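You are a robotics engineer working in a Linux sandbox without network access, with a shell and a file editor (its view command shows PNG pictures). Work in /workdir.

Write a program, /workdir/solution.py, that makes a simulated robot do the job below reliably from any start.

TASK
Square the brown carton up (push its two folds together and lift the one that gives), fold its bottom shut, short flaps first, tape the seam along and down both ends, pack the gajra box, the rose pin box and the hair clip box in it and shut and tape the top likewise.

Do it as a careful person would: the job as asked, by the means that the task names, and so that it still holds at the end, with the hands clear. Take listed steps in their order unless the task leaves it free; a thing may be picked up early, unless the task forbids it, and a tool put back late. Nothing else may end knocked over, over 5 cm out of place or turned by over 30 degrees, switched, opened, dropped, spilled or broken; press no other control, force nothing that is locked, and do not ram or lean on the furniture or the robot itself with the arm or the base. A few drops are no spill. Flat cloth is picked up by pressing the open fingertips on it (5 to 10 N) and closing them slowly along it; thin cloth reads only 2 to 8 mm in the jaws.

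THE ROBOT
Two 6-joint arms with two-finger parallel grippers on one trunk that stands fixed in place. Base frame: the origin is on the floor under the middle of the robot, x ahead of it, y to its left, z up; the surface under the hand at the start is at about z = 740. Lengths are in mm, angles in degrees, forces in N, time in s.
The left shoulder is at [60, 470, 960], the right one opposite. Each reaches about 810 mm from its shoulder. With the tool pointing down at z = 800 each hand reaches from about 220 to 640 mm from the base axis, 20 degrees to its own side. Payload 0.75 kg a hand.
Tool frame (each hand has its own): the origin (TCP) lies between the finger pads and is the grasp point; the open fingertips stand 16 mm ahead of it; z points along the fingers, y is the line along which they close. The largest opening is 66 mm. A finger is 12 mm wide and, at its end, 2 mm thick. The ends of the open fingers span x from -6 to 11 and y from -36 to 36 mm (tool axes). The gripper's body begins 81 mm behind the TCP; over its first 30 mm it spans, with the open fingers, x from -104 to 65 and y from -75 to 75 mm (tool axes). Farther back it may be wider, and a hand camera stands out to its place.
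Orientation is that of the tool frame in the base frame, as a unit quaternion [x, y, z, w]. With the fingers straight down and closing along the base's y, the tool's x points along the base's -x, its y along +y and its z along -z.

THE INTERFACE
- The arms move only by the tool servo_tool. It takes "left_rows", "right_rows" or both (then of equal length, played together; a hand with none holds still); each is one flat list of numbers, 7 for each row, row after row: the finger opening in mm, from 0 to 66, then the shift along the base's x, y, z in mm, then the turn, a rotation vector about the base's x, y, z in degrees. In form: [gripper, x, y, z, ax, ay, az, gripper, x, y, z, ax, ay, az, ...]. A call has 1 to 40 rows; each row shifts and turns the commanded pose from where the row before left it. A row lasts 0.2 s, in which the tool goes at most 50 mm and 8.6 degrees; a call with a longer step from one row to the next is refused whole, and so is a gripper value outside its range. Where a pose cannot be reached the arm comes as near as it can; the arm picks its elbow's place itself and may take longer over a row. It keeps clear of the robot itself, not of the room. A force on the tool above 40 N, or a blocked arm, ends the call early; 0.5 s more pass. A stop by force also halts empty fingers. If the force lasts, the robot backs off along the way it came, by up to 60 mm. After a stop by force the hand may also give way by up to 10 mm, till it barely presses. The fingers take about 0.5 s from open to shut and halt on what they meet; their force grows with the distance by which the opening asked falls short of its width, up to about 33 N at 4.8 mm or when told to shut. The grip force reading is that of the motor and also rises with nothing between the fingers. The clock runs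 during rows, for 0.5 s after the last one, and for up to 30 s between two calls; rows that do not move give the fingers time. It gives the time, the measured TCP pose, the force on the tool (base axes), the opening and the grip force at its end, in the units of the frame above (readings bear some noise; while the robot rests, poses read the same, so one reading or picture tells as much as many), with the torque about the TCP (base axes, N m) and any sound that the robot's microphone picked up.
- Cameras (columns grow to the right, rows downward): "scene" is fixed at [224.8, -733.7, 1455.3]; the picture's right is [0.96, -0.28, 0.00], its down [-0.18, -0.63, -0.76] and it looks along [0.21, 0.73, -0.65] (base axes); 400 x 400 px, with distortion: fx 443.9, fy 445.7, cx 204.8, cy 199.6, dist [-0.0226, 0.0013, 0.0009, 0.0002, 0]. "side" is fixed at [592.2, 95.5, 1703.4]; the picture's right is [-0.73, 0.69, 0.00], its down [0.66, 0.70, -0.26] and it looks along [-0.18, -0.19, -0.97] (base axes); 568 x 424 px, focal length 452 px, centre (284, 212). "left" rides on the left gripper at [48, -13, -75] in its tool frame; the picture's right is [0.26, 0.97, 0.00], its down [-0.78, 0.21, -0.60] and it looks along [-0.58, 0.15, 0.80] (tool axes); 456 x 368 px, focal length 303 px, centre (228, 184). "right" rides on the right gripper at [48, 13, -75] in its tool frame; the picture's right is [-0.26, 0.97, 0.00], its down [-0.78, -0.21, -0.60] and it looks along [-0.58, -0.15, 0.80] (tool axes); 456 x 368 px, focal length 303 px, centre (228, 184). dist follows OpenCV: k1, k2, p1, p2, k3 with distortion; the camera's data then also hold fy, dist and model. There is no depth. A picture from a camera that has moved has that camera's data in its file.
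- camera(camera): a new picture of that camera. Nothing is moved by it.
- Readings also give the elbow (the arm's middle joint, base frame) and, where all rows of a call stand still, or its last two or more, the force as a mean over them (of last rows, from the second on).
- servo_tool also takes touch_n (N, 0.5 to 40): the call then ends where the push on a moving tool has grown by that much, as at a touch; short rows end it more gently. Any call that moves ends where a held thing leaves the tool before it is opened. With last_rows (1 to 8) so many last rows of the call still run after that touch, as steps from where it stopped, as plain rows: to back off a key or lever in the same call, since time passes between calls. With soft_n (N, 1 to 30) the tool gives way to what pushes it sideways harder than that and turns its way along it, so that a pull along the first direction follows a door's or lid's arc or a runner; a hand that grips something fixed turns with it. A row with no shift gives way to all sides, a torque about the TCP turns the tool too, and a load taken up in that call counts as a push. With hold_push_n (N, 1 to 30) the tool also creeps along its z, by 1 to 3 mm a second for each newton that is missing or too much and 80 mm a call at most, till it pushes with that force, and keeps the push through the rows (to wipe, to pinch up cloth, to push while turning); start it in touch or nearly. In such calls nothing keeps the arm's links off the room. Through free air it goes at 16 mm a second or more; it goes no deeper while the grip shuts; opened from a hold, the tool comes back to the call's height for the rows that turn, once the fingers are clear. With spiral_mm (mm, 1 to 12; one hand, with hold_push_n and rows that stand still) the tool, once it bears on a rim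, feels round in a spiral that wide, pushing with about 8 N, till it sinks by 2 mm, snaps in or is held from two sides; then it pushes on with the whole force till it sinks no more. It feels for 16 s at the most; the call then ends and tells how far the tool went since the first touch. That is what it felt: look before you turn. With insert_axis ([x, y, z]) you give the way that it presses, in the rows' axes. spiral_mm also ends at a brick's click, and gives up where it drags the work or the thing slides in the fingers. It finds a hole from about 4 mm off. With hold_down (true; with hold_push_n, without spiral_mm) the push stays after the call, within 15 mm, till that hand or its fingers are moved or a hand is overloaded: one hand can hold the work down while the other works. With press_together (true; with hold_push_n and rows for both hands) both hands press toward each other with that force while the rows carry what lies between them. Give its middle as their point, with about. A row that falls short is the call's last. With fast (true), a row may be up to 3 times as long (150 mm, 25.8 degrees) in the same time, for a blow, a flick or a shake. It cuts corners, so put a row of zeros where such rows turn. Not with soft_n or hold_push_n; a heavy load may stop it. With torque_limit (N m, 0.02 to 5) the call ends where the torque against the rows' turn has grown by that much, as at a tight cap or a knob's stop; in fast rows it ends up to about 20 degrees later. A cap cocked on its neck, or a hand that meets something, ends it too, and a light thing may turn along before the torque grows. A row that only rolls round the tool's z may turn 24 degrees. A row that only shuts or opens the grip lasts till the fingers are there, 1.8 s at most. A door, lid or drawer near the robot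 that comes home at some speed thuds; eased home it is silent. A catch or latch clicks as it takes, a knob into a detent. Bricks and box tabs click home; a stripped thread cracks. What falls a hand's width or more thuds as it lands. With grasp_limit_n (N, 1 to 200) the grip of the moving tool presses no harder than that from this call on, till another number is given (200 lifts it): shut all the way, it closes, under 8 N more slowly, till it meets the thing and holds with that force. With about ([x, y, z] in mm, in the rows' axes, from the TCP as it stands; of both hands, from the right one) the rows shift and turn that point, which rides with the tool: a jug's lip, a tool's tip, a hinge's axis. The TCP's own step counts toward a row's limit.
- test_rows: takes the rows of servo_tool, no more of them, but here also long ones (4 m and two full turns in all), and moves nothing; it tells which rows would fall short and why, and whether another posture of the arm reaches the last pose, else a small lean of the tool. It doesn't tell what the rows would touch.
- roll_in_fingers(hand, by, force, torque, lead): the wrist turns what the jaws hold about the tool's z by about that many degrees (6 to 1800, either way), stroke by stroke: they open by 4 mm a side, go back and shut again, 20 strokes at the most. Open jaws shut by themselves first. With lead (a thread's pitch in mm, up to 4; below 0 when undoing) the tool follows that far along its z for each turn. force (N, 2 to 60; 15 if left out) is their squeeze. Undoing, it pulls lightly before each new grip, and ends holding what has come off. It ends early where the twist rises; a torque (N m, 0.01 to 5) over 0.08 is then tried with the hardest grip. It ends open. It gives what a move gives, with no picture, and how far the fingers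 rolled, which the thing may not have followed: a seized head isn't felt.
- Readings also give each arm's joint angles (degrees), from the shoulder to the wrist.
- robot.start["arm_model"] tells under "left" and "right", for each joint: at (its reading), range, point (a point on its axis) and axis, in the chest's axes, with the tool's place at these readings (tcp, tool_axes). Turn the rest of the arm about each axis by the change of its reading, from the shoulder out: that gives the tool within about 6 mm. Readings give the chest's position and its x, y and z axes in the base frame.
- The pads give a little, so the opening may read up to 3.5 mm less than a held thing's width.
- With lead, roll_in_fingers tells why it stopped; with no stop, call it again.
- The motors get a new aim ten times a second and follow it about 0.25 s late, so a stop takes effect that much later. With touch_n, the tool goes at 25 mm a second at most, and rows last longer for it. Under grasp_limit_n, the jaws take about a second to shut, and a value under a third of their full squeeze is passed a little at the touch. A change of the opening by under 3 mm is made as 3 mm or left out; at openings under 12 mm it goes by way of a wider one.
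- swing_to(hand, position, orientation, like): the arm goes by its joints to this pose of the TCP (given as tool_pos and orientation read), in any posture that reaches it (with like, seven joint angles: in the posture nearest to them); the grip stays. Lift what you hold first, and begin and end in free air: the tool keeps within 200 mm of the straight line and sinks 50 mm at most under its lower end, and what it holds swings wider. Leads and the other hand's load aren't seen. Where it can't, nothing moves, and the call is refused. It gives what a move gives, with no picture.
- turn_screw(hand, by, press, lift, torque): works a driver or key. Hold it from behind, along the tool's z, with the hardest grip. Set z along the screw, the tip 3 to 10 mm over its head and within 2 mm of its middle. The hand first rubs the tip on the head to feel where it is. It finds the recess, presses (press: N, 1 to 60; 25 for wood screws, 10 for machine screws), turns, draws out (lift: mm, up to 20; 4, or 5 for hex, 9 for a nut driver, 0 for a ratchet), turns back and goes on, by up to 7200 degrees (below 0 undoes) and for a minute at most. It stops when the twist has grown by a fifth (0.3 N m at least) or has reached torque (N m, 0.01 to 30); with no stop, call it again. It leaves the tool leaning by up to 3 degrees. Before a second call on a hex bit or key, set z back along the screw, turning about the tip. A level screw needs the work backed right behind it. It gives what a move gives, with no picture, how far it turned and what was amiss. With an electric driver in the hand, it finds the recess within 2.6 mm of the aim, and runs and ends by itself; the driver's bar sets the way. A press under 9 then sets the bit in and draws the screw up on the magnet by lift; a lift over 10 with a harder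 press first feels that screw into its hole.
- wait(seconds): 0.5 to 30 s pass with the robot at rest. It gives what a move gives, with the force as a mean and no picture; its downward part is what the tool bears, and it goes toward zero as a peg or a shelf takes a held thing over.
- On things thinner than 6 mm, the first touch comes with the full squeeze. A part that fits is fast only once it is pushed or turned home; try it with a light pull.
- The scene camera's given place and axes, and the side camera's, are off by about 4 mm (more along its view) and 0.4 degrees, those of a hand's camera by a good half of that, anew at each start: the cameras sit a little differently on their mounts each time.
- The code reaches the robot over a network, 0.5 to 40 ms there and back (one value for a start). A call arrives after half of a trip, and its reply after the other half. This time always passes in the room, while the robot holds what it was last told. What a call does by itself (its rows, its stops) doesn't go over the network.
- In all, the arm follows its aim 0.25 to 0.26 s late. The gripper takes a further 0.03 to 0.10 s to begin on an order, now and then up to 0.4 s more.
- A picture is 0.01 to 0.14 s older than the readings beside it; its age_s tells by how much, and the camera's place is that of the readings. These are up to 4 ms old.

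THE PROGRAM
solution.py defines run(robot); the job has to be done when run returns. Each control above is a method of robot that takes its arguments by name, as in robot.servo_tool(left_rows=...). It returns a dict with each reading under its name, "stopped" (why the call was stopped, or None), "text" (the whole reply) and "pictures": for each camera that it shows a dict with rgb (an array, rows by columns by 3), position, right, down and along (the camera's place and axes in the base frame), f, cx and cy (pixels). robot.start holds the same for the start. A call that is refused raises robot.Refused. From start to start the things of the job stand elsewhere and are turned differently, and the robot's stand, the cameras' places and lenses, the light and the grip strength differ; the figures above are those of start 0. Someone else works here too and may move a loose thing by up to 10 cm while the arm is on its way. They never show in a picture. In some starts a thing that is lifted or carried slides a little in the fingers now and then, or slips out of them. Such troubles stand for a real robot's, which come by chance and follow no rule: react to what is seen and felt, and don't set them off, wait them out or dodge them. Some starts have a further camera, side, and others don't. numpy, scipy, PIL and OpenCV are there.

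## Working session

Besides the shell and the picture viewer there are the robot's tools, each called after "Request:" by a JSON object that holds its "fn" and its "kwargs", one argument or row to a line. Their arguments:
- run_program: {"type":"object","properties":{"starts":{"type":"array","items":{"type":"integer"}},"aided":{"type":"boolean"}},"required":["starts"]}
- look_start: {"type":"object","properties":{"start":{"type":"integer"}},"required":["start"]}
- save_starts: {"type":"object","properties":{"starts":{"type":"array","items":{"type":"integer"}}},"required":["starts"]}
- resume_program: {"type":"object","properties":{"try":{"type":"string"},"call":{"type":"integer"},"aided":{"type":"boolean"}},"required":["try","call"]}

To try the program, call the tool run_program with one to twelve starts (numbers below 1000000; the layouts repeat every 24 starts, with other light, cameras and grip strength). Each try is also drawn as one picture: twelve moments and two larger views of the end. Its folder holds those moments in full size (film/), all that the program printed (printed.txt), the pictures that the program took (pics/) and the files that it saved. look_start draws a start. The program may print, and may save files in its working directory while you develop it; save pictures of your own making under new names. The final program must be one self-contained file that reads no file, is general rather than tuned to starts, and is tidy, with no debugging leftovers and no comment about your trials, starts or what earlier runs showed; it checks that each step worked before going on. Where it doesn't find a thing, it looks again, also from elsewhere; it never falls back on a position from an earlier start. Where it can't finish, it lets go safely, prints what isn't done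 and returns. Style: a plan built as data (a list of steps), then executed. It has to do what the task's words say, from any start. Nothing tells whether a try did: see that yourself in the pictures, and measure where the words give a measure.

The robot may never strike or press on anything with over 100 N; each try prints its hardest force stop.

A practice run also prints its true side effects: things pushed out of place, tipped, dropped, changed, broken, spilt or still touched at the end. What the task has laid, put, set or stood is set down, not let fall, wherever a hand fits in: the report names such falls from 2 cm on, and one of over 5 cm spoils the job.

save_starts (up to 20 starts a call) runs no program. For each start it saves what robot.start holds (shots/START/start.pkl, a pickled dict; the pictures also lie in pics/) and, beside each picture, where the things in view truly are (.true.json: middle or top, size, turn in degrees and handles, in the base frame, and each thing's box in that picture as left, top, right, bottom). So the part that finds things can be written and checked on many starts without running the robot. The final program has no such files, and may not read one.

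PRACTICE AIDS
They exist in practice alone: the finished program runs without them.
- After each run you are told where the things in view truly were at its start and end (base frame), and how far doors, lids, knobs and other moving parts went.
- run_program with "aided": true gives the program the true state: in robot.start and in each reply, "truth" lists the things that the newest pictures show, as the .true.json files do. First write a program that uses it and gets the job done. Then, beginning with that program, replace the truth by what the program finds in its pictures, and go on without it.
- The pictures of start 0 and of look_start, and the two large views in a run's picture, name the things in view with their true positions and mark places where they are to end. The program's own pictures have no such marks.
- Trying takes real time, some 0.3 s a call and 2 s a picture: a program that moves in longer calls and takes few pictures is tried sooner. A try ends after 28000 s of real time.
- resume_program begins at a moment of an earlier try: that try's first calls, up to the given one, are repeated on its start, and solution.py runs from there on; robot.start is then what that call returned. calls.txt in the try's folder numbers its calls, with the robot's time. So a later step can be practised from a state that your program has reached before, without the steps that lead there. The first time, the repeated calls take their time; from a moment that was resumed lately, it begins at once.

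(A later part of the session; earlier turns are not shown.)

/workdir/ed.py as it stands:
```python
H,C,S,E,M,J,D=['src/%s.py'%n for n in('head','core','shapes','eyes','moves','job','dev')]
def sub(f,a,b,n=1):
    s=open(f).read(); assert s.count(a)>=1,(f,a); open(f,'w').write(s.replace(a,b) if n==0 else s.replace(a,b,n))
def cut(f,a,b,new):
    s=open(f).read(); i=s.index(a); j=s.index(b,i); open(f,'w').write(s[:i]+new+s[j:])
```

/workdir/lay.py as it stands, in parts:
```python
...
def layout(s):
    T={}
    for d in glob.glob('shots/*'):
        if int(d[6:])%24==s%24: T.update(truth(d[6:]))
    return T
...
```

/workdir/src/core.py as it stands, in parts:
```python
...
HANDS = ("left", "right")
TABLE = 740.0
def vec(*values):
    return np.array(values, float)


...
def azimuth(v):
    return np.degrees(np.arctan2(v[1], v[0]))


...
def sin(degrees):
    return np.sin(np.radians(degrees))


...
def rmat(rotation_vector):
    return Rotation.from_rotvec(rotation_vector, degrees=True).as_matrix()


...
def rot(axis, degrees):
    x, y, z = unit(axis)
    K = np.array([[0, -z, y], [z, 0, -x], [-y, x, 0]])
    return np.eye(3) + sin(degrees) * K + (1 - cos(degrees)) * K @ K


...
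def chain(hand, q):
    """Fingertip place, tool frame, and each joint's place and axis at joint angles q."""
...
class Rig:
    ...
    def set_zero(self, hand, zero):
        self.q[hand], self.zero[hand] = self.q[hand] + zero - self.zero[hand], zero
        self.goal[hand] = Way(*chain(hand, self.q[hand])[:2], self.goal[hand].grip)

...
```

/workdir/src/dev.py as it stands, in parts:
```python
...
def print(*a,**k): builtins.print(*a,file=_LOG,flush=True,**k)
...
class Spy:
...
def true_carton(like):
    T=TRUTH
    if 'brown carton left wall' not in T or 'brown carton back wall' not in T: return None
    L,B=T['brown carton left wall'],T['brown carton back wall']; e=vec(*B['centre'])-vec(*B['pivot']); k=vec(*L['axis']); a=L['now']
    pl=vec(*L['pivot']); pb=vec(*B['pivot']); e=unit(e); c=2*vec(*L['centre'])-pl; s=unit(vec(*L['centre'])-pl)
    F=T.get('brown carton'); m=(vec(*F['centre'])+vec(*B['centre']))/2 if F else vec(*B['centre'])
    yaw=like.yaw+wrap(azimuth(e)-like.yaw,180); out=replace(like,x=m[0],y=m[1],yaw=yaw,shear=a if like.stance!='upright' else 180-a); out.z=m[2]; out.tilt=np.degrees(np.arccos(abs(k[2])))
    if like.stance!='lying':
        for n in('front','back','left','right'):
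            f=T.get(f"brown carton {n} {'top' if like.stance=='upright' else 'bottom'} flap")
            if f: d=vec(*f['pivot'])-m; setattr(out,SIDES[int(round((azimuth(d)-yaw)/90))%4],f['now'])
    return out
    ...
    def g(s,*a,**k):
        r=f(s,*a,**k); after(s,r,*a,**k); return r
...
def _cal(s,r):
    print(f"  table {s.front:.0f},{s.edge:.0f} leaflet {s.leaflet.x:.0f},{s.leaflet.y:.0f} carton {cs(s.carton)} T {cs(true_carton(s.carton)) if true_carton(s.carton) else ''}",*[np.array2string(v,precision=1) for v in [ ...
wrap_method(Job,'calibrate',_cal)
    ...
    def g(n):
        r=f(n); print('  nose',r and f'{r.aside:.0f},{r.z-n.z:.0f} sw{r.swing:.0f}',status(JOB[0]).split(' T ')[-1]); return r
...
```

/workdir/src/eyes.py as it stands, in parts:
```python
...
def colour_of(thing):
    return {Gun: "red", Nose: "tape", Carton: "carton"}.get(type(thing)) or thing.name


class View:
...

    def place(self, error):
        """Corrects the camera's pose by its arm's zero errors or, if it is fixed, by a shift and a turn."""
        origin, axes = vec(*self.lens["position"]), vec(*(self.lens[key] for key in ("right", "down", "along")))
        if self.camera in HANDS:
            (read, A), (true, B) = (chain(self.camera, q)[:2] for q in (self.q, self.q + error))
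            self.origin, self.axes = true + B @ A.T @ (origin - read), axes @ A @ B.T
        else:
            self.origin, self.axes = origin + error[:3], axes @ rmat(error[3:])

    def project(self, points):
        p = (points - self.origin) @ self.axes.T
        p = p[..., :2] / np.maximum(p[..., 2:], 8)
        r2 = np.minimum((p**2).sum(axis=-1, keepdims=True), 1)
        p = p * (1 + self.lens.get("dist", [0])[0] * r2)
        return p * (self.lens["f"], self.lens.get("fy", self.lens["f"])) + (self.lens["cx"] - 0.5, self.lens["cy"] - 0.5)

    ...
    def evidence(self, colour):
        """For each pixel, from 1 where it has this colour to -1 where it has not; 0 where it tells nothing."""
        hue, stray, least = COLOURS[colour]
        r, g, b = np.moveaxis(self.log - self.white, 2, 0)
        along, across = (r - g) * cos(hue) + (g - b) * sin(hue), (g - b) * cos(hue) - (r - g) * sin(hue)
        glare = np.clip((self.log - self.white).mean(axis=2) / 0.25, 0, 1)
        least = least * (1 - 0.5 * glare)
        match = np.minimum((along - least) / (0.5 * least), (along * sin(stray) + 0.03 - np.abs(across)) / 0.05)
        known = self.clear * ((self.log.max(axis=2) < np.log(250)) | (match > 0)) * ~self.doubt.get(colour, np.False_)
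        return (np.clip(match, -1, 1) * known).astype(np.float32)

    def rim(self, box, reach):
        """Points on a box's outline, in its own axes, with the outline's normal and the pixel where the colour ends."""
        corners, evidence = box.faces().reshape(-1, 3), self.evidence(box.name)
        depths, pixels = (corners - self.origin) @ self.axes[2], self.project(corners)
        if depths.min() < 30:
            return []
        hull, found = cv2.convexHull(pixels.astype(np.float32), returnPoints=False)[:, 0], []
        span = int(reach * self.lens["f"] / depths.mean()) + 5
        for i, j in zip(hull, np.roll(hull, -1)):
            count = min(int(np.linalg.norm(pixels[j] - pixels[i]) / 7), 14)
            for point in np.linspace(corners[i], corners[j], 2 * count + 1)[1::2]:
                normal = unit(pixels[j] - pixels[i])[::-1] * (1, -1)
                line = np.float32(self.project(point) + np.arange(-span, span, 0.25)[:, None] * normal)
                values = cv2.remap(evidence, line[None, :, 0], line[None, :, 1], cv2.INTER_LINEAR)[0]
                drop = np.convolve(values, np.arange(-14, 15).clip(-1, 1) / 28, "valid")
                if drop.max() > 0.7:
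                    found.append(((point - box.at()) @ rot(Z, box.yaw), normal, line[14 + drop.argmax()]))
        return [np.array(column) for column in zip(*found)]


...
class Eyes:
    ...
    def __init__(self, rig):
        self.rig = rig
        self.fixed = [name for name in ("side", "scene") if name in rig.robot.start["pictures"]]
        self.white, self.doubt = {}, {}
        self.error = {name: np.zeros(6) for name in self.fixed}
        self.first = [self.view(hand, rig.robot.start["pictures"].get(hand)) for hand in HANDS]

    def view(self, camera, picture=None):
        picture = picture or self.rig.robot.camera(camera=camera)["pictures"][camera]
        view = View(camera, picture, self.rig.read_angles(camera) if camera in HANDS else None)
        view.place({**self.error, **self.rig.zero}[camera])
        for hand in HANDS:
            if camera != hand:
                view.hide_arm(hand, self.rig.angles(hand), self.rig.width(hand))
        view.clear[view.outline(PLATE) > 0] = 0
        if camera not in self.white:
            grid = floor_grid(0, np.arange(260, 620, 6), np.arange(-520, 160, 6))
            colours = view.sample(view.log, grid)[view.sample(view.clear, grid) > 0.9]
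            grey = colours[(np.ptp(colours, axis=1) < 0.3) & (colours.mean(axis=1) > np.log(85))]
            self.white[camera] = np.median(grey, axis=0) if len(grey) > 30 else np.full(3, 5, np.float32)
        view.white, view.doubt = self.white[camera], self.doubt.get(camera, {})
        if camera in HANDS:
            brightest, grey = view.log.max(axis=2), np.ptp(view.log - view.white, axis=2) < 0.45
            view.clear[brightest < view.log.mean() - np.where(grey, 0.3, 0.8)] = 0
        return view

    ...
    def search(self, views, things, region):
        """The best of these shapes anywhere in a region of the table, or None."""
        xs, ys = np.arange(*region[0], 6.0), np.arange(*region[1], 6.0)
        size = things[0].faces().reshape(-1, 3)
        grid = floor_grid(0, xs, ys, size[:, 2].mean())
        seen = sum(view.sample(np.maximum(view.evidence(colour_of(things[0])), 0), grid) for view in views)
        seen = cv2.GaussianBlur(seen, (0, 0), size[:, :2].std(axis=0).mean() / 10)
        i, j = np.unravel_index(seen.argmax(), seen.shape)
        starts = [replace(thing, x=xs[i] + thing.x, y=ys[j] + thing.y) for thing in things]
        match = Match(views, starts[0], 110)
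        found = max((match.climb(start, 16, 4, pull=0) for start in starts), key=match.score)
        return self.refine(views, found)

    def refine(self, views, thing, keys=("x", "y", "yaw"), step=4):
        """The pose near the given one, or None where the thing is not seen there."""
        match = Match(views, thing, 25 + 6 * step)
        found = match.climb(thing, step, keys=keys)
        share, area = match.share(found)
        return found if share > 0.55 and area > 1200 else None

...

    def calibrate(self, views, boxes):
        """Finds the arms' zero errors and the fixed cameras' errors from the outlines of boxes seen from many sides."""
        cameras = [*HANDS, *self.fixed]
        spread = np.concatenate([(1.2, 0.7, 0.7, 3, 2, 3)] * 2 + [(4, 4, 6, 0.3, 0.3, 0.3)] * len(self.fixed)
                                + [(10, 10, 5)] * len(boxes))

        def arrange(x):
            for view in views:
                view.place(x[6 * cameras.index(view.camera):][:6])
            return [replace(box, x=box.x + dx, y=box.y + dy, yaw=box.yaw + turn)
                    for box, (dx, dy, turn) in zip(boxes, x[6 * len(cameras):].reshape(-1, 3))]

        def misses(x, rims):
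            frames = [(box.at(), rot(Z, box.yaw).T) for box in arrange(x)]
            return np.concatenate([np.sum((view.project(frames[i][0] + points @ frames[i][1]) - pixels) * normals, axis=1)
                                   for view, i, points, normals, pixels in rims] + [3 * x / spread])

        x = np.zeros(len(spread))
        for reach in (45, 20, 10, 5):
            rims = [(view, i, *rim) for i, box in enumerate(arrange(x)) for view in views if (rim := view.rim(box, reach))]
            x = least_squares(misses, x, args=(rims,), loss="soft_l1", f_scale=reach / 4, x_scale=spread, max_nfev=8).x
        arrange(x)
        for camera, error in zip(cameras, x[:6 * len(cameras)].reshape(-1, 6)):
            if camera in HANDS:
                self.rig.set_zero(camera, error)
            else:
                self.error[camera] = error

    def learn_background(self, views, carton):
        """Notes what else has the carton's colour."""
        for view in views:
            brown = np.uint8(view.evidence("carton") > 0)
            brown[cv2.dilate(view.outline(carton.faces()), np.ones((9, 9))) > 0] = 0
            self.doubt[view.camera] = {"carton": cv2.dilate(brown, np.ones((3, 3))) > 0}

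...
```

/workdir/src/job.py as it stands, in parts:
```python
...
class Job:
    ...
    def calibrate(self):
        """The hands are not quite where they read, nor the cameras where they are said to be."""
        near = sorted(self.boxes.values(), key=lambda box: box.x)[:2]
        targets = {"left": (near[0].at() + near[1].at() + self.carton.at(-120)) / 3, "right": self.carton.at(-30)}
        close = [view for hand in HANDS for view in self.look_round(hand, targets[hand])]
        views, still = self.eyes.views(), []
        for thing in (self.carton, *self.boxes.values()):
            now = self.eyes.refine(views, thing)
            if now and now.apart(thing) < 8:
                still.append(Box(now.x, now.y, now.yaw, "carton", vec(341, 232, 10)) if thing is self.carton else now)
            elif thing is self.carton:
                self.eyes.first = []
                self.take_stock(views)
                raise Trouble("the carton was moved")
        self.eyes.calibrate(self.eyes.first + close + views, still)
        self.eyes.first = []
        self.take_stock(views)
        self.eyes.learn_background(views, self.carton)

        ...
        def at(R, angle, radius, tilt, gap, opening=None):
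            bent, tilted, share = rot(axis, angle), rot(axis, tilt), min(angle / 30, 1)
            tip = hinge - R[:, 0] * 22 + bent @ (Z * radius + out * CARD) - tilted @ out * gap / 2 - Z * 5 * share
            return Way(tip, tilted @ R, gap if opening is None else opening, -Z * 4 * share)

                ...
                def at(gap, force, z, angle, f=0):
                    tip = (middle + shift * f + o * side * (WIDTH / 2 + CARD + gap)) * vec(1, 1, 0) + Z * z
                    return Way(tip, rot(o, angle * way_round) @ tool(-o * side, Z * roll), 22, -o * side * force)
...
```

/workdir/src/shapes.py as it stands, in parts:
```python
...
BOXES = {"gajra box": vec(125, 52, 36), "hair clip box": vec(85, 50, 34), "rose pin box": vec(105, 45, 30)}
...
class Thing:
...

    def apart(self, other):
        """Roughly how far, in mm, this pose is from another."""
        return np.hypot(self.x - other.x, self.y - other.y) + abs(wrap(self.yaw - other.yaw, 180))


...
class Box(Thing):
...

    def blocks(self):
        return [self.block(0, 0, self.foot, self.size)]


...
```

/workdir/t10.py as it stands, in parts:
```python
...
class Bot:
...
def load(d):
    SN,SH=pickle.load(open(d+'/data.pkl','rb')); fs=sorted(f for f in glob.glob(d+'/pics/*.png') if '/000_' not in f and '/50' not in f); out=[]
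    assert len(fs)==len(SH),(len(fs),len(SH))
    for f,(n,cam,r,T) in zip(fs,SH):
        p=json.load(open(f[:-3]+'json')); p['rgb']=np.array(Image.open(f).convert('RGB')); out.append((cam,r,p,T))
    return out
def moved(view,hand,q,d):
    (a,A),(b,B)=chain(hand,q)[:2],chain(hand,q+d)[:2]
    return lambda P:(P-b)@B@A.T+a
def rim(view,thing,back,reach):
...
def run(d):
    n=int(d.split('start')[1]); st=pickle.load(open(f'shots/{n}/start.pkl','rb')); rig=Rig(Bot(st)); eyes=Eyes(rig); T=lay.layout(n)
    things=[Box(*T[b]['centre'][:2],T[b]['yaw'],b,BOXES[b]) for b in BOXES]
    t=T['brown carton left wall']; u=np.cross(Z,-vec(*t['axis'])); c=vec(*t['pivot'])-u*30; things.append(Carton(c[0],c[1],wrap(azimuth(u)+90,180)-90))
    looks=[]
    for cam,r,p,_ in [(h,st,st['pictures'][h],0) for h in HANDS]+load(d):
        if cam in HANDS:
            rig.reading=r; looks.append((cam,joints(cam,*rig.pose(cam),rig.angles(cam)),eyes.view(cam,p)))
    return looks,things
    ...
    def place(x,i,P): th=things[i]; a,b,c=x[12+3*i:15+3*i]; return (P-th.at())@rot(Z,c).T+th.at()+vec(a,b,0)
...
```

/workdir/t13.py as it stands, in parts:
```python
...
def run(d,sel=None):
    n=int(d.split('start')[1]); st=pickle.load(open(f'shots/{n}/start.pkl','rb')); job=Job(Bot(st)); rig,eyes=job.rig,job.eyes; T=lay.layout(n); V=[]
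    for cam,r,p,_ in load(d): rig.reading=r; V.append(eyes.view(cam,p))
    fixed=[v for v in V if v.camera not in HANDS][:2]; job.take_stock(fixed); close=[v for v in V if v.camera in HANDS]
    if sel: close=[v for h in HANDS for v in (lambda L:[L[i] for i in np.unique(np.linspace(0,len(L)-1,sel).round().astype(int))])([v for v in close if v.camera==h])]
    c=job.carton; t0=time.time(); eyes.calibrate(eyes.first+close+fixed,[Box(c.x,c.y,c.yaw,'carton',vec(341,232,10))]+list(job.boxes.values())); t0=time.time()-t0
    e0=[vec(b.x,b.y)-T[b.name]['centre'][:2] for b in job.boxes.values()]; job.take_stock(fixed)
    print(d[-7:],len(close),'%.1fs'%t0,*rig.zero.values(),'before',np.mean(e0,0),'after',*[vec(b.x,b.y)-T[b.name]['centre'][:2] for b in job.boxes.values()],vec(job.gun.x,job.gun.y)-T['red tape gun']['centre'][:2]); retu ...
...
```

View /workdir/v/a.png

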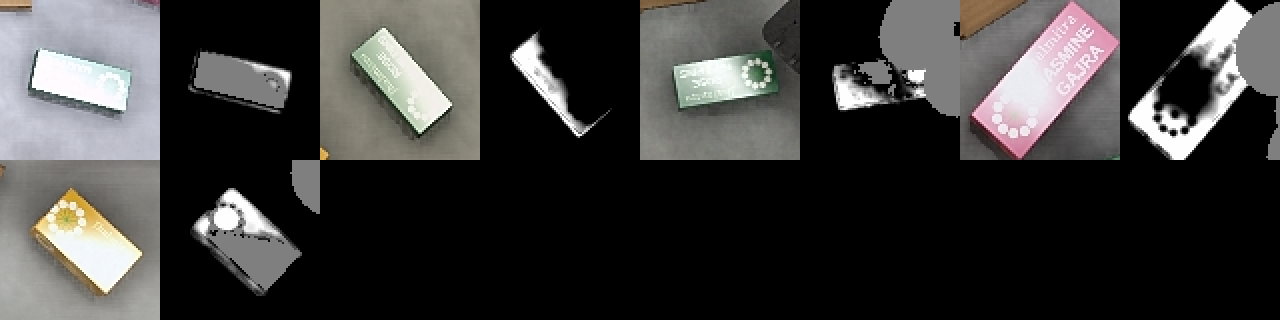

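```bash
cd /workdir && python3 - <<'E'
from ed import *
cut(E,"        glare = np.clip(","        return (np.clip(match",'''        bright = (self.log - self.white).mean(axis=2) * (colour in BOXES)
        least = least * np.clip(1 - 2 * bright, 0.5, 1)
        match = np.minimum((along - least) / (0.5 * least), (along * sin(stray) + 0.03 - np.abs(across)) / 0.05)
        glare = ((self.log.max(axis=2) > np.log(250)) | (bright > 0.3)) & (match < 0)
        known = self.clear * ~glare * ~self.doubt.get(colour, np.False_)
''')
sub(E,'''        return self.refine(views, found)
''','''        found = self.refine(views, found)
        for view in views if len(views) > 1 else ():
            found = found or self.search([view], things, region)
        return found
''')
E
OMP_NUM_THREADS=1 python3 t14.py; echo; OMP_NUM_THREADS=1 python3 t13.py runs/087_start2 runs/087_start8 runs/087_start13
```

```text
[[0.83 0.98 0.9  0.77 0.81 0.77 0.21 0.88 0.47]
 [0.98 0.99 0.93 0.88 0.89 0.79 0.86 0.95 0.85]
 [0.99 0.99 0.95 0.92 0.95 0.87 0.92 0.98 0.89]
 [1.   1.   0.99 0.96 0.97 0.94 0.99 0.99 0.96]]
[24  8  1 19 16  3 23 19  5]
17 rose pin box side 0.21; 
_start2 13 7.0s [-0.3  0.2 -0.7  0.7 -0.3  1. ] [ 0.9 -0.3  0.1 -5.3  0.5 -3.3] before [2.  0.5] after [ 2.  -1.5] [ 4.5 -1.5] [ 4. -2.] [ 5.4 -4.5]
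_start2 8 4.9s [-0.4 -0.  -0.2  0.7 -0.3  0.9] [ 1.1 -0.4  0.2 -5.3  0.3 -3.1] before [2.  0.5] after [2.  0.5] [4. 0.] [4.  0.5] [ 5.6 -1. ]
   tips [ 0.2 -2.1  0.2] [-0.5 -2.  -0. ] [ 1.  -1.4 -0.5] [ 1.6 -1.1  0. ]
_start8 12 7.6s [-0.1  1.2 -1.2 -3.4  1.5 -4.3] [ 1.9  1.1 -1.3 -4.  -2.3 -4. ] before [-0.3  6.2] after [4. 4.] [7.5 8.5] [5.5 5. ] [12.1 -0.5]
_start8 7 5.2s [-0.1  0.4  0.1 -3.6  1.  -4.4] [ 2.2  1.  -1.1 -3.7 -2.4 -3.9] before [-0.3  6.2] after [4. 7.] [ 7. 10.] [5. 8.] [9.6 3. ]
   tips [ 2.2 -3.6  0.3] [ 1.4 -2.8  0.4] [ 2.7 -1.7 -0.4] [ 2.6 -0.5  0.6]
start13 13 6.9s [-1.6  1.5 -2.5  1.6  2.6 -2.3] [ 2.2  0.6 -1.  -4.7 -2.7 -2.2] before [2.5 2.7] after [8. 6.] [12.   9.5] [9. 7.] [11.1  3. ]
start13 8 4.7s [-1.7  1.6 -2.5  1.7  2.7 -2.4] [ 2.4  0.9 -1.6 -4.9 -2.3 -2.1] before [2.5 2.7] after [8. 7.] [11.5  9. ] [9. 7.] [10.1  4. ]
   tips [-0.1 -0.2  0.1] [-0.4 -0.5  0.2] [ 0.3 -2.  -0.6] [ 1.2 -2.7 -1.6]
```

```bash
cd /workdir && cat > t16.py <<'E'
exec(open('t10.py').read().split("def moved")[0])
def prep(d):
    n=int(d.split('start')[1]); st=pickle.load(open(f'shots/{n}/start.pkl','rb')); job=Job(Bot(st)); rig,eyes=job.rig,job.eyes; T=lay.layout(n); V=[]
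    for cam,r,p,_ in load(d): rig.reading=r; V.append(eyes.view(cam,p))
    B=[Box(*T[b]['centre'][:2],T[b]['yaw'],b,BOXES[b]) for b in BOXES]
    c=(vec(*T['brown carton left wall']['centre'])*70+vec(*T['brown carton back wall']['centre'])*100)/170; u=vec(*T['brown carton back wall']['centre'])-vec(*T['brown carton left wall']['centre'])
    return eyes,eyes.first+V,B+[Box(c[0],c[1],azimuth(u),'carton',vec(341,232,10))]
def cal(eyes,views,boxes,tsd,grow,jsd=(1.2,.7,.7,3,2,3),mount=0):
    cameras=[*HANDS,*eyes.fixed]; nb=len(boxes)
    spread=np.concatenate([jsd]*2+[(4,4,6,.3,.3,.3)]*2+[tsd]*nb+[np.full(4,grow),np.full(3,grow*2),np.tile((2,2,2,.25,.25,.25),2)*max(mount,1e-3)])
    def arrange(x):
        for v in views:
            i=cameras.index(v.camera); v.place(x[6*i:][:6])
            if i<2: m=x[-12:][6*i:][:6]; v.origin=v.origin+m[:3]@v.axes; v.axes=rmat(m[3:])@v.axes
        return [replace(b,x=b.x+dx,y=b.y+dy,yaw=b.yaw+t) for b,(dx,dy,t) in zip(boxes,x[24:24+3*nb].reshape(-1,3))]
    def misses(x,rims,split=0):
        fr=[(b.at(),rot(Z,b.yaw).T) for b in arrange(x)]; g=x[24+3*nb:]
        r=[np.sum((v.project(fr[i][0]+(p*(1+g[4:7]/(341,232,10)) if i==3 else p)@fr[i][1])-u)*n,axis=1)+g[cameras.index(v.camera)] for v,i,p,n,u in rims]
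        return r if split else np.concatenate(r+[3*x/spread])
    x=np.zeros(len(spread))
    for reach in(45,20,10,5):
        rims=[(v,i,*r) for i,b in enumerate(arrange(x)) for v in views if (r:=v.rim(b,reach))]
        x=least_squares(misses,x,args=(rims,),loss='soft_l1',f_scale=reach/4,x_scale=spread,max_nfev=8).x
    r=misses(x,rims,1); a=np.concatenate(r)
    print('  %.2f'%np.mean(np.minimum(abs(a),3)),x[:6],x[6:12],x[12:18],x[18:24],'th',x[24:24+3*nb].reshape(-1,3)[:,:2].ravel(),'g',x[24+3*nb:-12],x[-12:] if mount else '')
    print('      ',{c:np.array([np.concatenate([e for e,m in zip(r,rims) if m[0].camera==c and m[1]==i]+[[0]]).mean() for i in range(nb)]) for c in cameras})
for d in sys.argv[1:]:
    A=prep(d); print(d); cal(*A,(.3,.3,.3),1e-3); cal(*A,(.3,.3,.3),2); cal(*A,(10,10,5),2); cal(*A,(10,10,5),2,mount=1)
E
OMP_NUM_THREADS=1 python3 t16.py runs/087_start2 runs/087_start8 runs/087_start13 | sed 's/array//g; s/  */ /g'
```

```text
runs/087_start2
 1.27 [-0.1 -0.1 -0.3 0.8 -0.2 1.1] [ 1.3 -0.4 0.3 -5.3 0.5 -3.2] [-0.4 0.2 9.9 0.1 -0.1 0.1] [ 0.2 1.2 2.3 0.1 0.1 -0.1] th [-0. 0. 0.1 0.1 -0. -0. 0.1 -4.2] g [ 0. -0. -0. -0. -0. 0. -0.] 
 {'left': ([-1.2, 0.8, 0.3, -0.1]), 'right': ([-0. , 0.9, 0. , 0.3]), 'side': ([-0.5, -0.1, 0.3, 0.2]), 'scene': ([-0.5, 0.2, 0. , 0.4])}
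 1.14 [-0.2 -0. -0.2 0.8 -0.3 1. ] [ 1.3 0. 0. -5.3 0.5 -3.1] [-0.4 0.2 4.9 0. -0.1 0. ] [ 0.2 0.4 1.9 0. 0.1 -0. ] th [ 0.1 0. -0. 0. -0.1 -0. 0.3 -3. ] g [ 0.6 -0.4 -0.2 -0.2 -1.8 3. -2.1] 
 {'left': ([-0.5, 1.3, 0.9, -0. ]), 'right': ([-0.6, 0.2, -0.1, 0.1]), 'side': ([-0.6, -0.2, 0.1, 0.3]), 'scene': ([-0.6, -0. , -0.2, 0.2])}
 1.12 [-0.3 0.2 -0.5 0.7 -0.4 1. ] [ 1. -0. -0. -5.3 0.5 -3.2] [ 0.1 -0. 8. 0.1 -0. 0.1] [ 0.5 0.7 3.2 0. 0.2 -0. ] th [ 2.9 -1. 3.6 -0.3 2.6 -1.4 2.6 -5. ] g [ 0.5 -0.3 -0.2 -0.1 -1.7 2.7 -1.8] 
 {'left': ([-0.5, 1.4, 0.8, -0.1]), 'right': ([-0.5, 0.1, -0.1, 0.1]), 'side': ([-0.6, 0. , 0.1, 0.2]), 'scene': ([-0.6, -0. , -0.1, 0.2])}
 0.91 [-0.1 0.1 0.5 0.5 -0.4 1.2] [ 2.1 -0.1 0. -5.1 0.5 -1.6] [-1.1 0.8 -0.7 -0.1 -0.2 0.4] [ 0.4 0.1 0.9 -0.2 0.2 0.1] th [ 0.5 4.5 -1.2 3.8 -1.1 3.9 -2.4 4.2] g [ 0.2 -0.4 0.1 -0. -5. -0.3 -4. ] [-0. 1.4 -0.9 0.1 0.2 0.1 3.8 -0.7 6.4 0. -0.1 -0. ]
 {'left': ([-0.6, 1. , 0.7, -0. ]), 'right': ([-0.6, 0.1, -0. , 0.1]), 'side': ([-0.3, 0.1, 0.4, -0. ]), 'scene': ([-0.2, 0.2, 0.1, -0.1])}
runs/087_start8
 1.45 [ 0.3 1. -0.8 -3. 1.1 -4.7] [ 2.1 0.5 -0.3 -3.9 -2.2 -3.5] [ 2.6 -2.2 1.7 0.2 0.1 -0.4] [ -0.2 -14.2 4.5 0. 0. -0.2] th [ 0. 0. -0. 0.2 0.1 0.2 3. -2.5] g [-0. -0. -0. -0. -0. -0. -0.] 
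 {'left': ([-1.7, 0.7, 1.1, 0.6]), 'right': ([-0.3, 0.9, 0.4, 0. ]), 'side': ([-0.4, 0.3, -0.2, 0.7]), 'scene': ([-0.3, 0. , 0. , 0.4])}
 1.45 [ 0.3 1.5 -1.7 -2.9 1.8 -4.7] [ 2.1 0.5 -0.4 -3.9 -2.2 -3.6] [ 1.7 -1. -1.7 0.2 0.1 -0.4] [ 0.4 -8.2 1.5 0. 0. -0. ] th [ 0. 0. -0. 0.1 0. 0.2 2.8 -1.9] g [-0.8 -0.4 -0.2 -0.8 -2.9 -0.8 1.7] 
 {'left': ([-2. , 0. , 0.1, 0.4]), 'right': ([-0.7, 0.5, 0.1, -0.1]), 'side': ([-0.5, 0.4, -0.2, 0.4]), 'scene': ([-0.1, 0. , 0. , 0.2])}
 1.33 [-0. 1.4 -1.7 -3.3 1.8 -4.4] [ 1.9 1. -1.2 -4. -2.3 -4. ] [ 2.7 -0.6 1.9 0. 0.5 -0.6] [ 3.2 -6.9 3. 0. 0.2 -0.1] th [4.9 2.9 6.5 7.5 5.7 4.5 8.8 0.7] g [-0.4 -0.1 -0. -0.7 -3.4 0.1 1.5] 
 {'left': ([-1. , 0.2, 0. , 0.5]), 'right': ([-0.4, 0.5, 0. , 0.1]), 'side': ([-0.4, 0.5, -0.2, 0.3]), 'scene': ([0.1, 0. , 0. , 0.2])}
 1.00 [ 0.3 1. -0.4 -3.8 1.7 -5.1] [ 3.2 0.3 -0.6 -3.9 -2.4 -2. ] [ 1.1 4.6 -6.6 -0.2 0.1 -0.3] [-0.3 0.3 0.7 -0.1 -0. -0.2] th [ 0.6 9.1 -0.6 11.2 0.4 9.4 2.3 10. ] g [-0.6 -0.5 -0.1 0.1 -4.2 0.3 -3. ] [ 1.7 -1.2 -2.2 -0. -0.1 -0. 4.6 -0.6 6.9 -0.3 -0.1 -0. ]
 {'left': ([-0.5, 0.3, 0.6, 0. ]), 'right': ([-0.8, 0.3, 0. , 0. ]), 'side': ([-0.4, 0.4, -0.2, 0.2]), 'scene': ([ 0.4, 0. , 0. , -0.1])}
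runs/087_start13
 1.37 [-1.2 1.2 -1.7 2.2 2.3 -2.8] [ 2.5 -0. 0.1 -4.6 -2.6 -2.1] [-1.2 -0.3 3. 0.2 -0. 0. ] [-0.3 0.2 2.2 -0.3 0. -0.2] th [ 0.1 0.5 0.1 2.2 -0. 0.1 0.8 -1.2] g [ 0. -0. 0. -0. -0. -0. -0.] 
 {'left': ([-1.1, 0.2, -0.7, 0.1]), 'right': ([-0.2, 0.7, 0.2, 1. ]), 'side': ([-0.5, -0. , -0.3, 0.3]), 'scene': ([-0.7, 0.1, -0.1, 0.6])}
 1.12 [-1.1 1.5 -2. 2.1 2.4 -2.7] [ 2.5 0.4 -0.2 -4.5 -2.6 -2.1] [-0.6 -1.2 -0.1 0.2 -0. 0. ] [-0.1 2.5 0.8 -0.3 0. -0.1] th [ 0.4 0.2 -0.1 1.2 0. 0. 1. -0.3] g [ 0.7 -0.6 0.1 -0. -2.9 0.9 -2.1] 
 {'left': ([-0.7, 0.8, -0.1, 0.1]), 'right': ([-0.5, 0.3, -0.1, -0. ]), 'side': ([-0.4, 0.1, -0.1, 0.2]), 'scene': ([-0.6, 0.1, -0.1, 0.3])}
 0.95 [-1.5 1.8 -2.6 1.6 2.7 -2.4] [ 2.3 0.8 -1.1 -4.6 -2.7 -2.2] [ 0.6 0.7 3.1 -0.1 0.2 -0. ] [ 1.6 5.4 1.9 -0.3 0.3 -0.1] th [6.8 5.8 8.6 8.6 7. 6.7 7.7 4. ] g [ 0.2 -0.2 0.2 0.1 -3.8 1.8 -1.8] 
 {'left': ([-0.2, 0.2, 0.3, -0. ]), 'right': ([-0.3, 0.1, -0. , 0. ]), 'side': ([-0.4, 0.3, -0.1, 0. ]), 'scene': ([-0.6, 0.2, -0. , 0.2])}
 0.83 [-1.3 1.3 -1.7 1.5 2.5 -2. ] [ 2.8 0.4 -0.6 -4.5 -2.7 -1.7] [ 1. 0.7 -1.8 -0.1 0.1 -0. ] [ 1.4 13.6 -0.3 -0.2 0.1 -0.1] th [3.7 6.9 2.2 9.3 2.4 7.5 3.3 7.3] g [-0.3 -0.5 0.2 0.2 -6.5 -1.2 -2.4] [-0.6 -0.4 2.4 -0.1 0.1 0. 0.5 -0.7 6.7 -0.1 -0.1 -0. ]
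 {'left': ([-0.1, 0.1, 0.2, 0. ]), 'right': ([-0.3, 0.1, -0.1, 0. ]), 'side': ([-0.2, 0.4, 0.1, -0.1]), 'scene': ([-0.4, 0.3, 0.1, 0. ])}
```

```bash
cd /workdir && python3 - <<'E'
s=open('t16.py').read()
s=s.replace("def prep(d):",'''class Flat(Box):
    def faces(self): return np.array([self.at(a,b,z) for a,z in((-170,740),(30,740),(170,745),(170,752.3),(-30,752.3),(-170,747)) for b in(-115.5,115.5)])
def prep(d):''').replace("B+[Box(c[0]","B+[Flat(c[0]")
s=s.replace("g[cameras.index(v.camera)]","g[i]")
s=s.replace("cal(*A,(.3,.3,.3),1e-3); cal(*A,(.3,.3,.3),2); cal(*A,(10,10,5),2); cal(*A,(10,10,5),2,mount=1)","cal(*A,(10,10,5),1); cal(*A,(10,10,5),1,mount=1)")
open('t16.py','w').write(s)
E
OMP_NUM_THREADS=1 python3 t16.py runs/087_start2 runs/087_start8 runs/087_start13 | sed 's/array//g; s/  */ /g'; cat runs/087_start2/pics/0{17_left,23_right}.json; cat start0/pics/000_right.json
```

```text
runs/087_start2
 0.91 [-0.3 0.2 -0.5 0.8 -0.6 0.8] [ 0.8 -0.3 0.3 -5.3 0.5 -3.3] [-0.1 -0.4 3.1 0.2 -0. 0.2] [ 1. -0.3 2.5 0.1 0.2 -0. ] th [ 3.3 -2.4 4.9 -3. 3.5 -3.6 2.9 -5.7] g [ 0.6 -0.5 -0.2 -0.8 0.7 2.9 -0.5] 
 {'left': ([-0.4, 0.4, 0.3, -0.2]), 'right': ([ 0.3, 0. , -0.1, 0.2]), 'side': ([ 0.2, -0.1, 0.1, -0.1]), 'scene': ([-0.2, -0.4, -0.2, -0.1])}
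 0.81 [-0. -0.2 0.5 0.6 -0.6 1.4] [ 1.7 -0. 0.1 -5.2 0.5 -2.1] [-1.3 -0. -1.1 0. -0.2 0.4] [ 0.7 -0.3 0.8 -0. 0.1 0. ] th [ 0.1 1.7 0.1 1.1 -0.4 1. -1.9 1. ] g [ 0.4 -0.4 -0.2 -0.7 -1.4 0.9 -1.6] [-0.9 0.1 0.2 0.1 0.1 0.1 2.5 1.2 2. -0.1 -0.2 -0. ]
 {'left': ([-0.3, 0.4, 0.4, 0. ]), 'right': ([ 0.2, -0. , -0.1, 0.1]), 'side': ([ 0.1, -0.1, 0.2, -0.3]), 'scene': ([-0.1, -0.2, -0.1, -0.2])}
runs/087_start8
 1.12 [ 0.1 1.1 -1.5 -3.2 1.8 -4.7] [ 2. 0.7 -0.8 -4. -2.3 -4. ] [ 1.6 -0.2 -2.8 -0. 0.4 -0.5] [ 7.7 -2.2 0.5 0.2 0.2 -0.6] th [2.3 3.2 3.9 6.4 3.3 3.6 6.6 1.8] g [ 0.5 -0.5 0.1 -1.1 -0.7 0.2 2.9] 
 {'left': ([-1.3, -0. , -0. , 0.2]), 'right': ([0. , 0.1, 0. , 0.1]), 'side': ([ 0.2, 0.3, -0. , -0.3]), 'scene': ([0.5, 0. , 0. , 0. ])}
 0.84 [ 0.4 0.7 -0.5 -3.8 2.1 -4.8] [ 2.9 0.4 -0.6 -4. -2.4 -2.5] [ 1. 1.5 -7.3 -0.3 0.1 -0.5] [ 2.4 1.7 -1.1 -0. 0.1 -0.3] th [-1. 8.6 -0.1 11.5 0.2 8.4 2.7 8.6] g [ 0.5 -0.6 -0.2 -1.2 -0. 2.3 -0.8] [ 1.4 -2.2 -1.5 -0.1 -0. -0. 3.5 0.4 2.9 -0.3 -0. -0. ]
 {'left': ([-0.3, -0.1, 0.8, 0. ]), 'right': ([-0.1, 0.1, 0.1, 0.2]), 'side': ([ 0.1, 0.2, -0.2, -0.2]), 'scene': ([ 0.8, 0. , 0. , -0.3])}
runs/087_start13
 0.85 [-1.5 1.8 -2.7 1.8 2.7 -2.5] [ 2.2 0.5 -0.7 -4.7 -2.6 -2.1] [ 2.1 -0.3 0.1 0. 0.2 -0.1] [ 6.2 12.7 -0.7 -0.1 0.1 -0.1] th [6.6 4. 8.2 6.5 6.7 4.7 7. 3.5] g [ 0.3 -0.2 0. -0.8 -1.2 2.1 -0.5] 
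 {'left': ([-0.2, -0.4, -0.1, 0. ]), 'right': ([0.1, 0.1, 0.2, 0.2]), 'side': ([-0.1, 0.1, -0.2, -0.3]), 'scene': ([-0.2, -0. , -0. , -0.3])}
 0.78 [-1.3 0.6 -1.1 1.6 2.2 -1.8] [ 2.6 0.4 -0.5 -4.7 -2.6 -2.1] [ 0.7 -0.2 -1.1 0. 0. -0.3] [ 6.4 15.1 -1.7 -0. 0.1 -0.4] th [2.5 5. 2.7 8.8 1.6 6.2 3.8 5.6] g [ 0.3 -0.3 -0.1 -0.5 -3.8 0.1 -0.4] [-0.7 -2.2 3.8 -0.1 0.2 0.1 0.4 0.9 1.8 -0.2 0. 0. ]
 {'left': ([-0.1, -0. , 0.1, 0. ]), 'right': ([0.1, 0.1, 0.2, 0.1]), 'side': ([-0.2, -0.1, -0.2, -0.4]), 'scene': ([-0.2, -0.1, -0. , -0.3])}
{"position": [296.0, -151.8, 1009.3], "right": [-0.9102, -0.1361, -0.3912], "down": [-0.0805, 0.9846, -0.1553], "along": [0.4063, -0.1099, -0.9071], "f": 303.4, "cx": 228.0, "cy": 184.0, "age_s": 0.045}{"position": [493.4, -309.5, 987.9], "right": [-0.2898, -0.8864, -0.3611], "down": [-0.9147, 0.1454, 0.3772], "along": [-0.2819, 0.4395, -0.8528], "f": 303.4, "cx": 228.0, "cy": 184.0, "age_s": 0.047}{"position": [269.1, -142.5, 1117.1], "right": [0.2523, 0.9674, -0.0209], "down": [0.7853, -0.1921, 0.5886], "along": [0.5653, -0.1648, -0.8082], "f": 303.4, "cx": 228.0, "cy": 184.0, "age_s": 0.02}
```

```bash
cd /workdir && python3 - <<'E'
from ed import *
cut(E,"    def place(self, error):","    def project",'''    def place(self, mount, zero=None):
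        """Corrects the camera's pose by a shift and a turn on its mount, and by its arm's zero errors."""
        axes = vec(*(self.lens[key] for key in ("right", "down", "along")))
        self.origin, self.axes = self.lens["position"] + mount[:3] @ axes, rmat(mount[3:]) @ axes
        if zero is not None:
            (read, A), (true, B) = (chain(self.camera, q)[:2] for q in (self.q, self.q + zero))
            self.origin, self.axes = true + B @ A.T @ (self.origin - read), self.axes @ A @ B.T

''')
sub(E,'''    def rim(self, box, reach):
        """Points on a box's outline, in its own axes, with the outline's normal and the pixel where the colour ends."""
        corners, evidence = box.faces().reshape(-1, 3), self.evidence(box.name)''','''    def rim(self, thing, reach):
        """Points on a thing's outline, in its own axes, with the outline's normal and the pixel where its colour ends."""
        corners, evidence = thing.corners(), self.evidence(colour_of(thing))''')
sub(E,"(point - box.at()) @ rot(Z, box.yaw)","(point - thing.at()) @ rot(Z, thing.yaw)")
sub(E,"self.error = {name: np.zeros(6) for name in self.fixed}","self.mount = {name: np.zeros(6) for name in (*HANDS, *self.fixed)}")
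sub(E,"view.place({**self.error, **self.rig.zero}[camera])","view.place(self.mount[camera], self.rig.zero.get(camera))")
cut(E,"    def calibrate(self","    def learn_background",'''    def calibrate(self, views, things):
        """Finds the errors of the arms' joints and of the cameras' mounts from outlines seen from many sides.
        The things' poses, and how far blur moves each one's outline, are found along with them."""
        spread = np.concatenate([(1.3, 0.7, 0.7, 3.5, 2.5, 3)] * 2 + [(1.5, 1.5, 2, 0.2, 0.2, 0.2)] * 2
                                + [(3, 3, 5, 0.3, 0.3, 0.3)] * len(self.fixed) + [(12, 12, 5, 1)] * len(things))

        def arrange(x):
            zeros, mounts, shifts = np.split(x, (12, len(x) - 4 * len(things)))
            zeros, mounts = dict(zip(HANDS, zeros.reshape(-1, 6))), dict(zip(self.mount, mounts.reshape(-1, 6)))
            for view in views:
                view.place(mounts[view.camera], zeros.get(view.camera))
            return zeros, mounts, [(replace(thing, x=thing.x + dx, y=thing.y + dy, yaw=thing.yaw + turn), blur)
                                   for thing, (dx, dy, turn, blur) in zip(things, shifts.reshape(-1, 4))]

        def misses(x, rims):
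            frames, parts = [(thing.at(), rot(Z, -thing.yaw), blur) for thing, blur in arrange(x)[2]], [4 * x / spread]
            for view, i, points, normals, pixels in rims:
                origin, axes, blur = frames[i]
                parts.append(np.sum((view.project(origin + points @ axes) - pixels) * normals, axis=1) + blur)
            return np.concatenate(parts)

        def loss(z):
            """Outlying points count less; the expected spread counts in full."""
            soft = np.where(np.arange(len(z)) < len(spread), 0, z) + 1
            return np.array([2 * z / (1 + soft**0.5), soft**-0.5, np.where(soft > 1, -0.5 * soft**-1.5, 0)])

        x = np.zeros(len(spread))
        for reach in (45, 20, 10, 5):
            rims = [(view, i, *rim) for i, (thing, _) in enumerate(arrange(x)[2]) for view in views
                    if (rim := view.rim(thing, reach))]
            x = least_squares(misses, x, args=(rims,), loss=loss, f_scale=reach / 4, x_scale=spread, max_nfev=8).x
        zeros, self.mount, _ = arrange(x)
        for hand in HANDS:
            self.rig.set_zero(hand, zeros[hand])

''')
sub(S,'''    def apart(self, other):''','''    def corners(self):
        return self.faces().reshape(-1, 3)

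    def apart(self, other):''')
sub(S,'''    def blocks(self):
        R = rot(Z, self.yaw)
        corners = self.faces().reshape(-1, 3) @ R''','''    def corners(self):
        if self.shear > 5:
            return super().corners()
        profile = ((-170, 0), (30, 0), (170, 5), (170, 12), (-30, 12), (-170, 7))
        return np.array([self.at(along, across, TABLE + z) for along, z in profile for across in (-116, 116)])

    def blocks(self):
        R = rot(Z, self.yaw)
        corners = self.corners() @ R''')
sub(J,'''still.append(Box(now.x, now.y, now.yaw, "carton", vec(341, 232, 10)) if thing is self.carton else now)''','still.append(now)')
sub(J,'box.faces().reshape(-1, 3)','box.corners()',0)
sub(E,'thing.faces().reshape(-1, 3)','thing.corners()',0) if 'thing.faces().reshape(-1, 3)' in open(E).read() else 0
sub(E,'things[0].faces().reshape(-1, 3)','things[0].corners()')
sub(D,",*s.eyes.error.values()]","]")
sub('t13.py',"[Box(c.x,c.y,c.yaw,'carton',vec(341,232,10))]","[c]")
E
OMP_NUM_THREADS=1 python3 t13.py runs/087_start2 runs/087_start8 runs/087_start13 | sed 's/  */ /g'
```

```text
_start2 13 8.3s [-0.1 -0.1 0.1 0.7 -0.5 1.2] [ 1.3 -0.1 0.1 -5.3 0.6 -2.6] before [2. 0.5] after [ 0. -1.] [ 1. -0.5] [ 1. -1.] [ 1.4 -0.5]
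_start2 8 5.5s [-0.3 -0.1 0.1 0.7 -0.5 1.1] [ 1.3 -0.1 0. -5.3 0.5 -2.6] before [2. 0.5] after [1. 0.5] [2. 0.] [2.5 0. ] [3.4 3.5]
 tips [-1.1 -0.9 0.3] [-1.3 -1. 0.4] [-0.5 -0.9 -0.8] [ 0.1 -0.9 -0.7]
_start8 12 8.9s [ 0.4 0.4 -0.2 -3.7 1.6 -4.9] [ 2.7 0.4 -0.5 -4. -2.4 -2.7] before [-0.3 6.2] after [0.5 7.5] [2. 9.] [0.5 7.5] [3.6 5. ]
_start8 7 5.4s [ 0.4 0.3 -0.1 -3.7 1.6 -4.9] [ 2.7 -0. -0.1 -3.9 -2.5 -2.5] before [-0.3 6.2] after [0. 7.] [1.5 8.5] [0. 7.5] [2.1 5. ]
 tips [ 0.7 -0.1 0.1] [0.8 0.1 0. ] [ 1. 0.8 -1.7] [ 0.5 1. -1.6]
start13 13 8.9s [-1.3 0.5 -0.9 1.7 1.8 -2. ] [ 2.4 0.2 -0.3 -4.7 -2.7 -2.1] before [2.5 2.7] after [3.5 4.5] [5. 7.] [3.5 5. ] [5.1 5. ]
start13 8 6.1s [-1.2 0.5 -0.8 1.8 1.8 -2. ] [ 2.6 0. -0. -4.8 -2.8 -1.8] before [2.5 2.7] after [2. 3.] [3.5 6. ] [2.5 4. ] [4.1 4. ]
 tips [0.8 0.5 0.1] [0.9 0.3 0.2] [ 1.3 0.6 -0.3] [ 1.3 0.3 -0.5]
```

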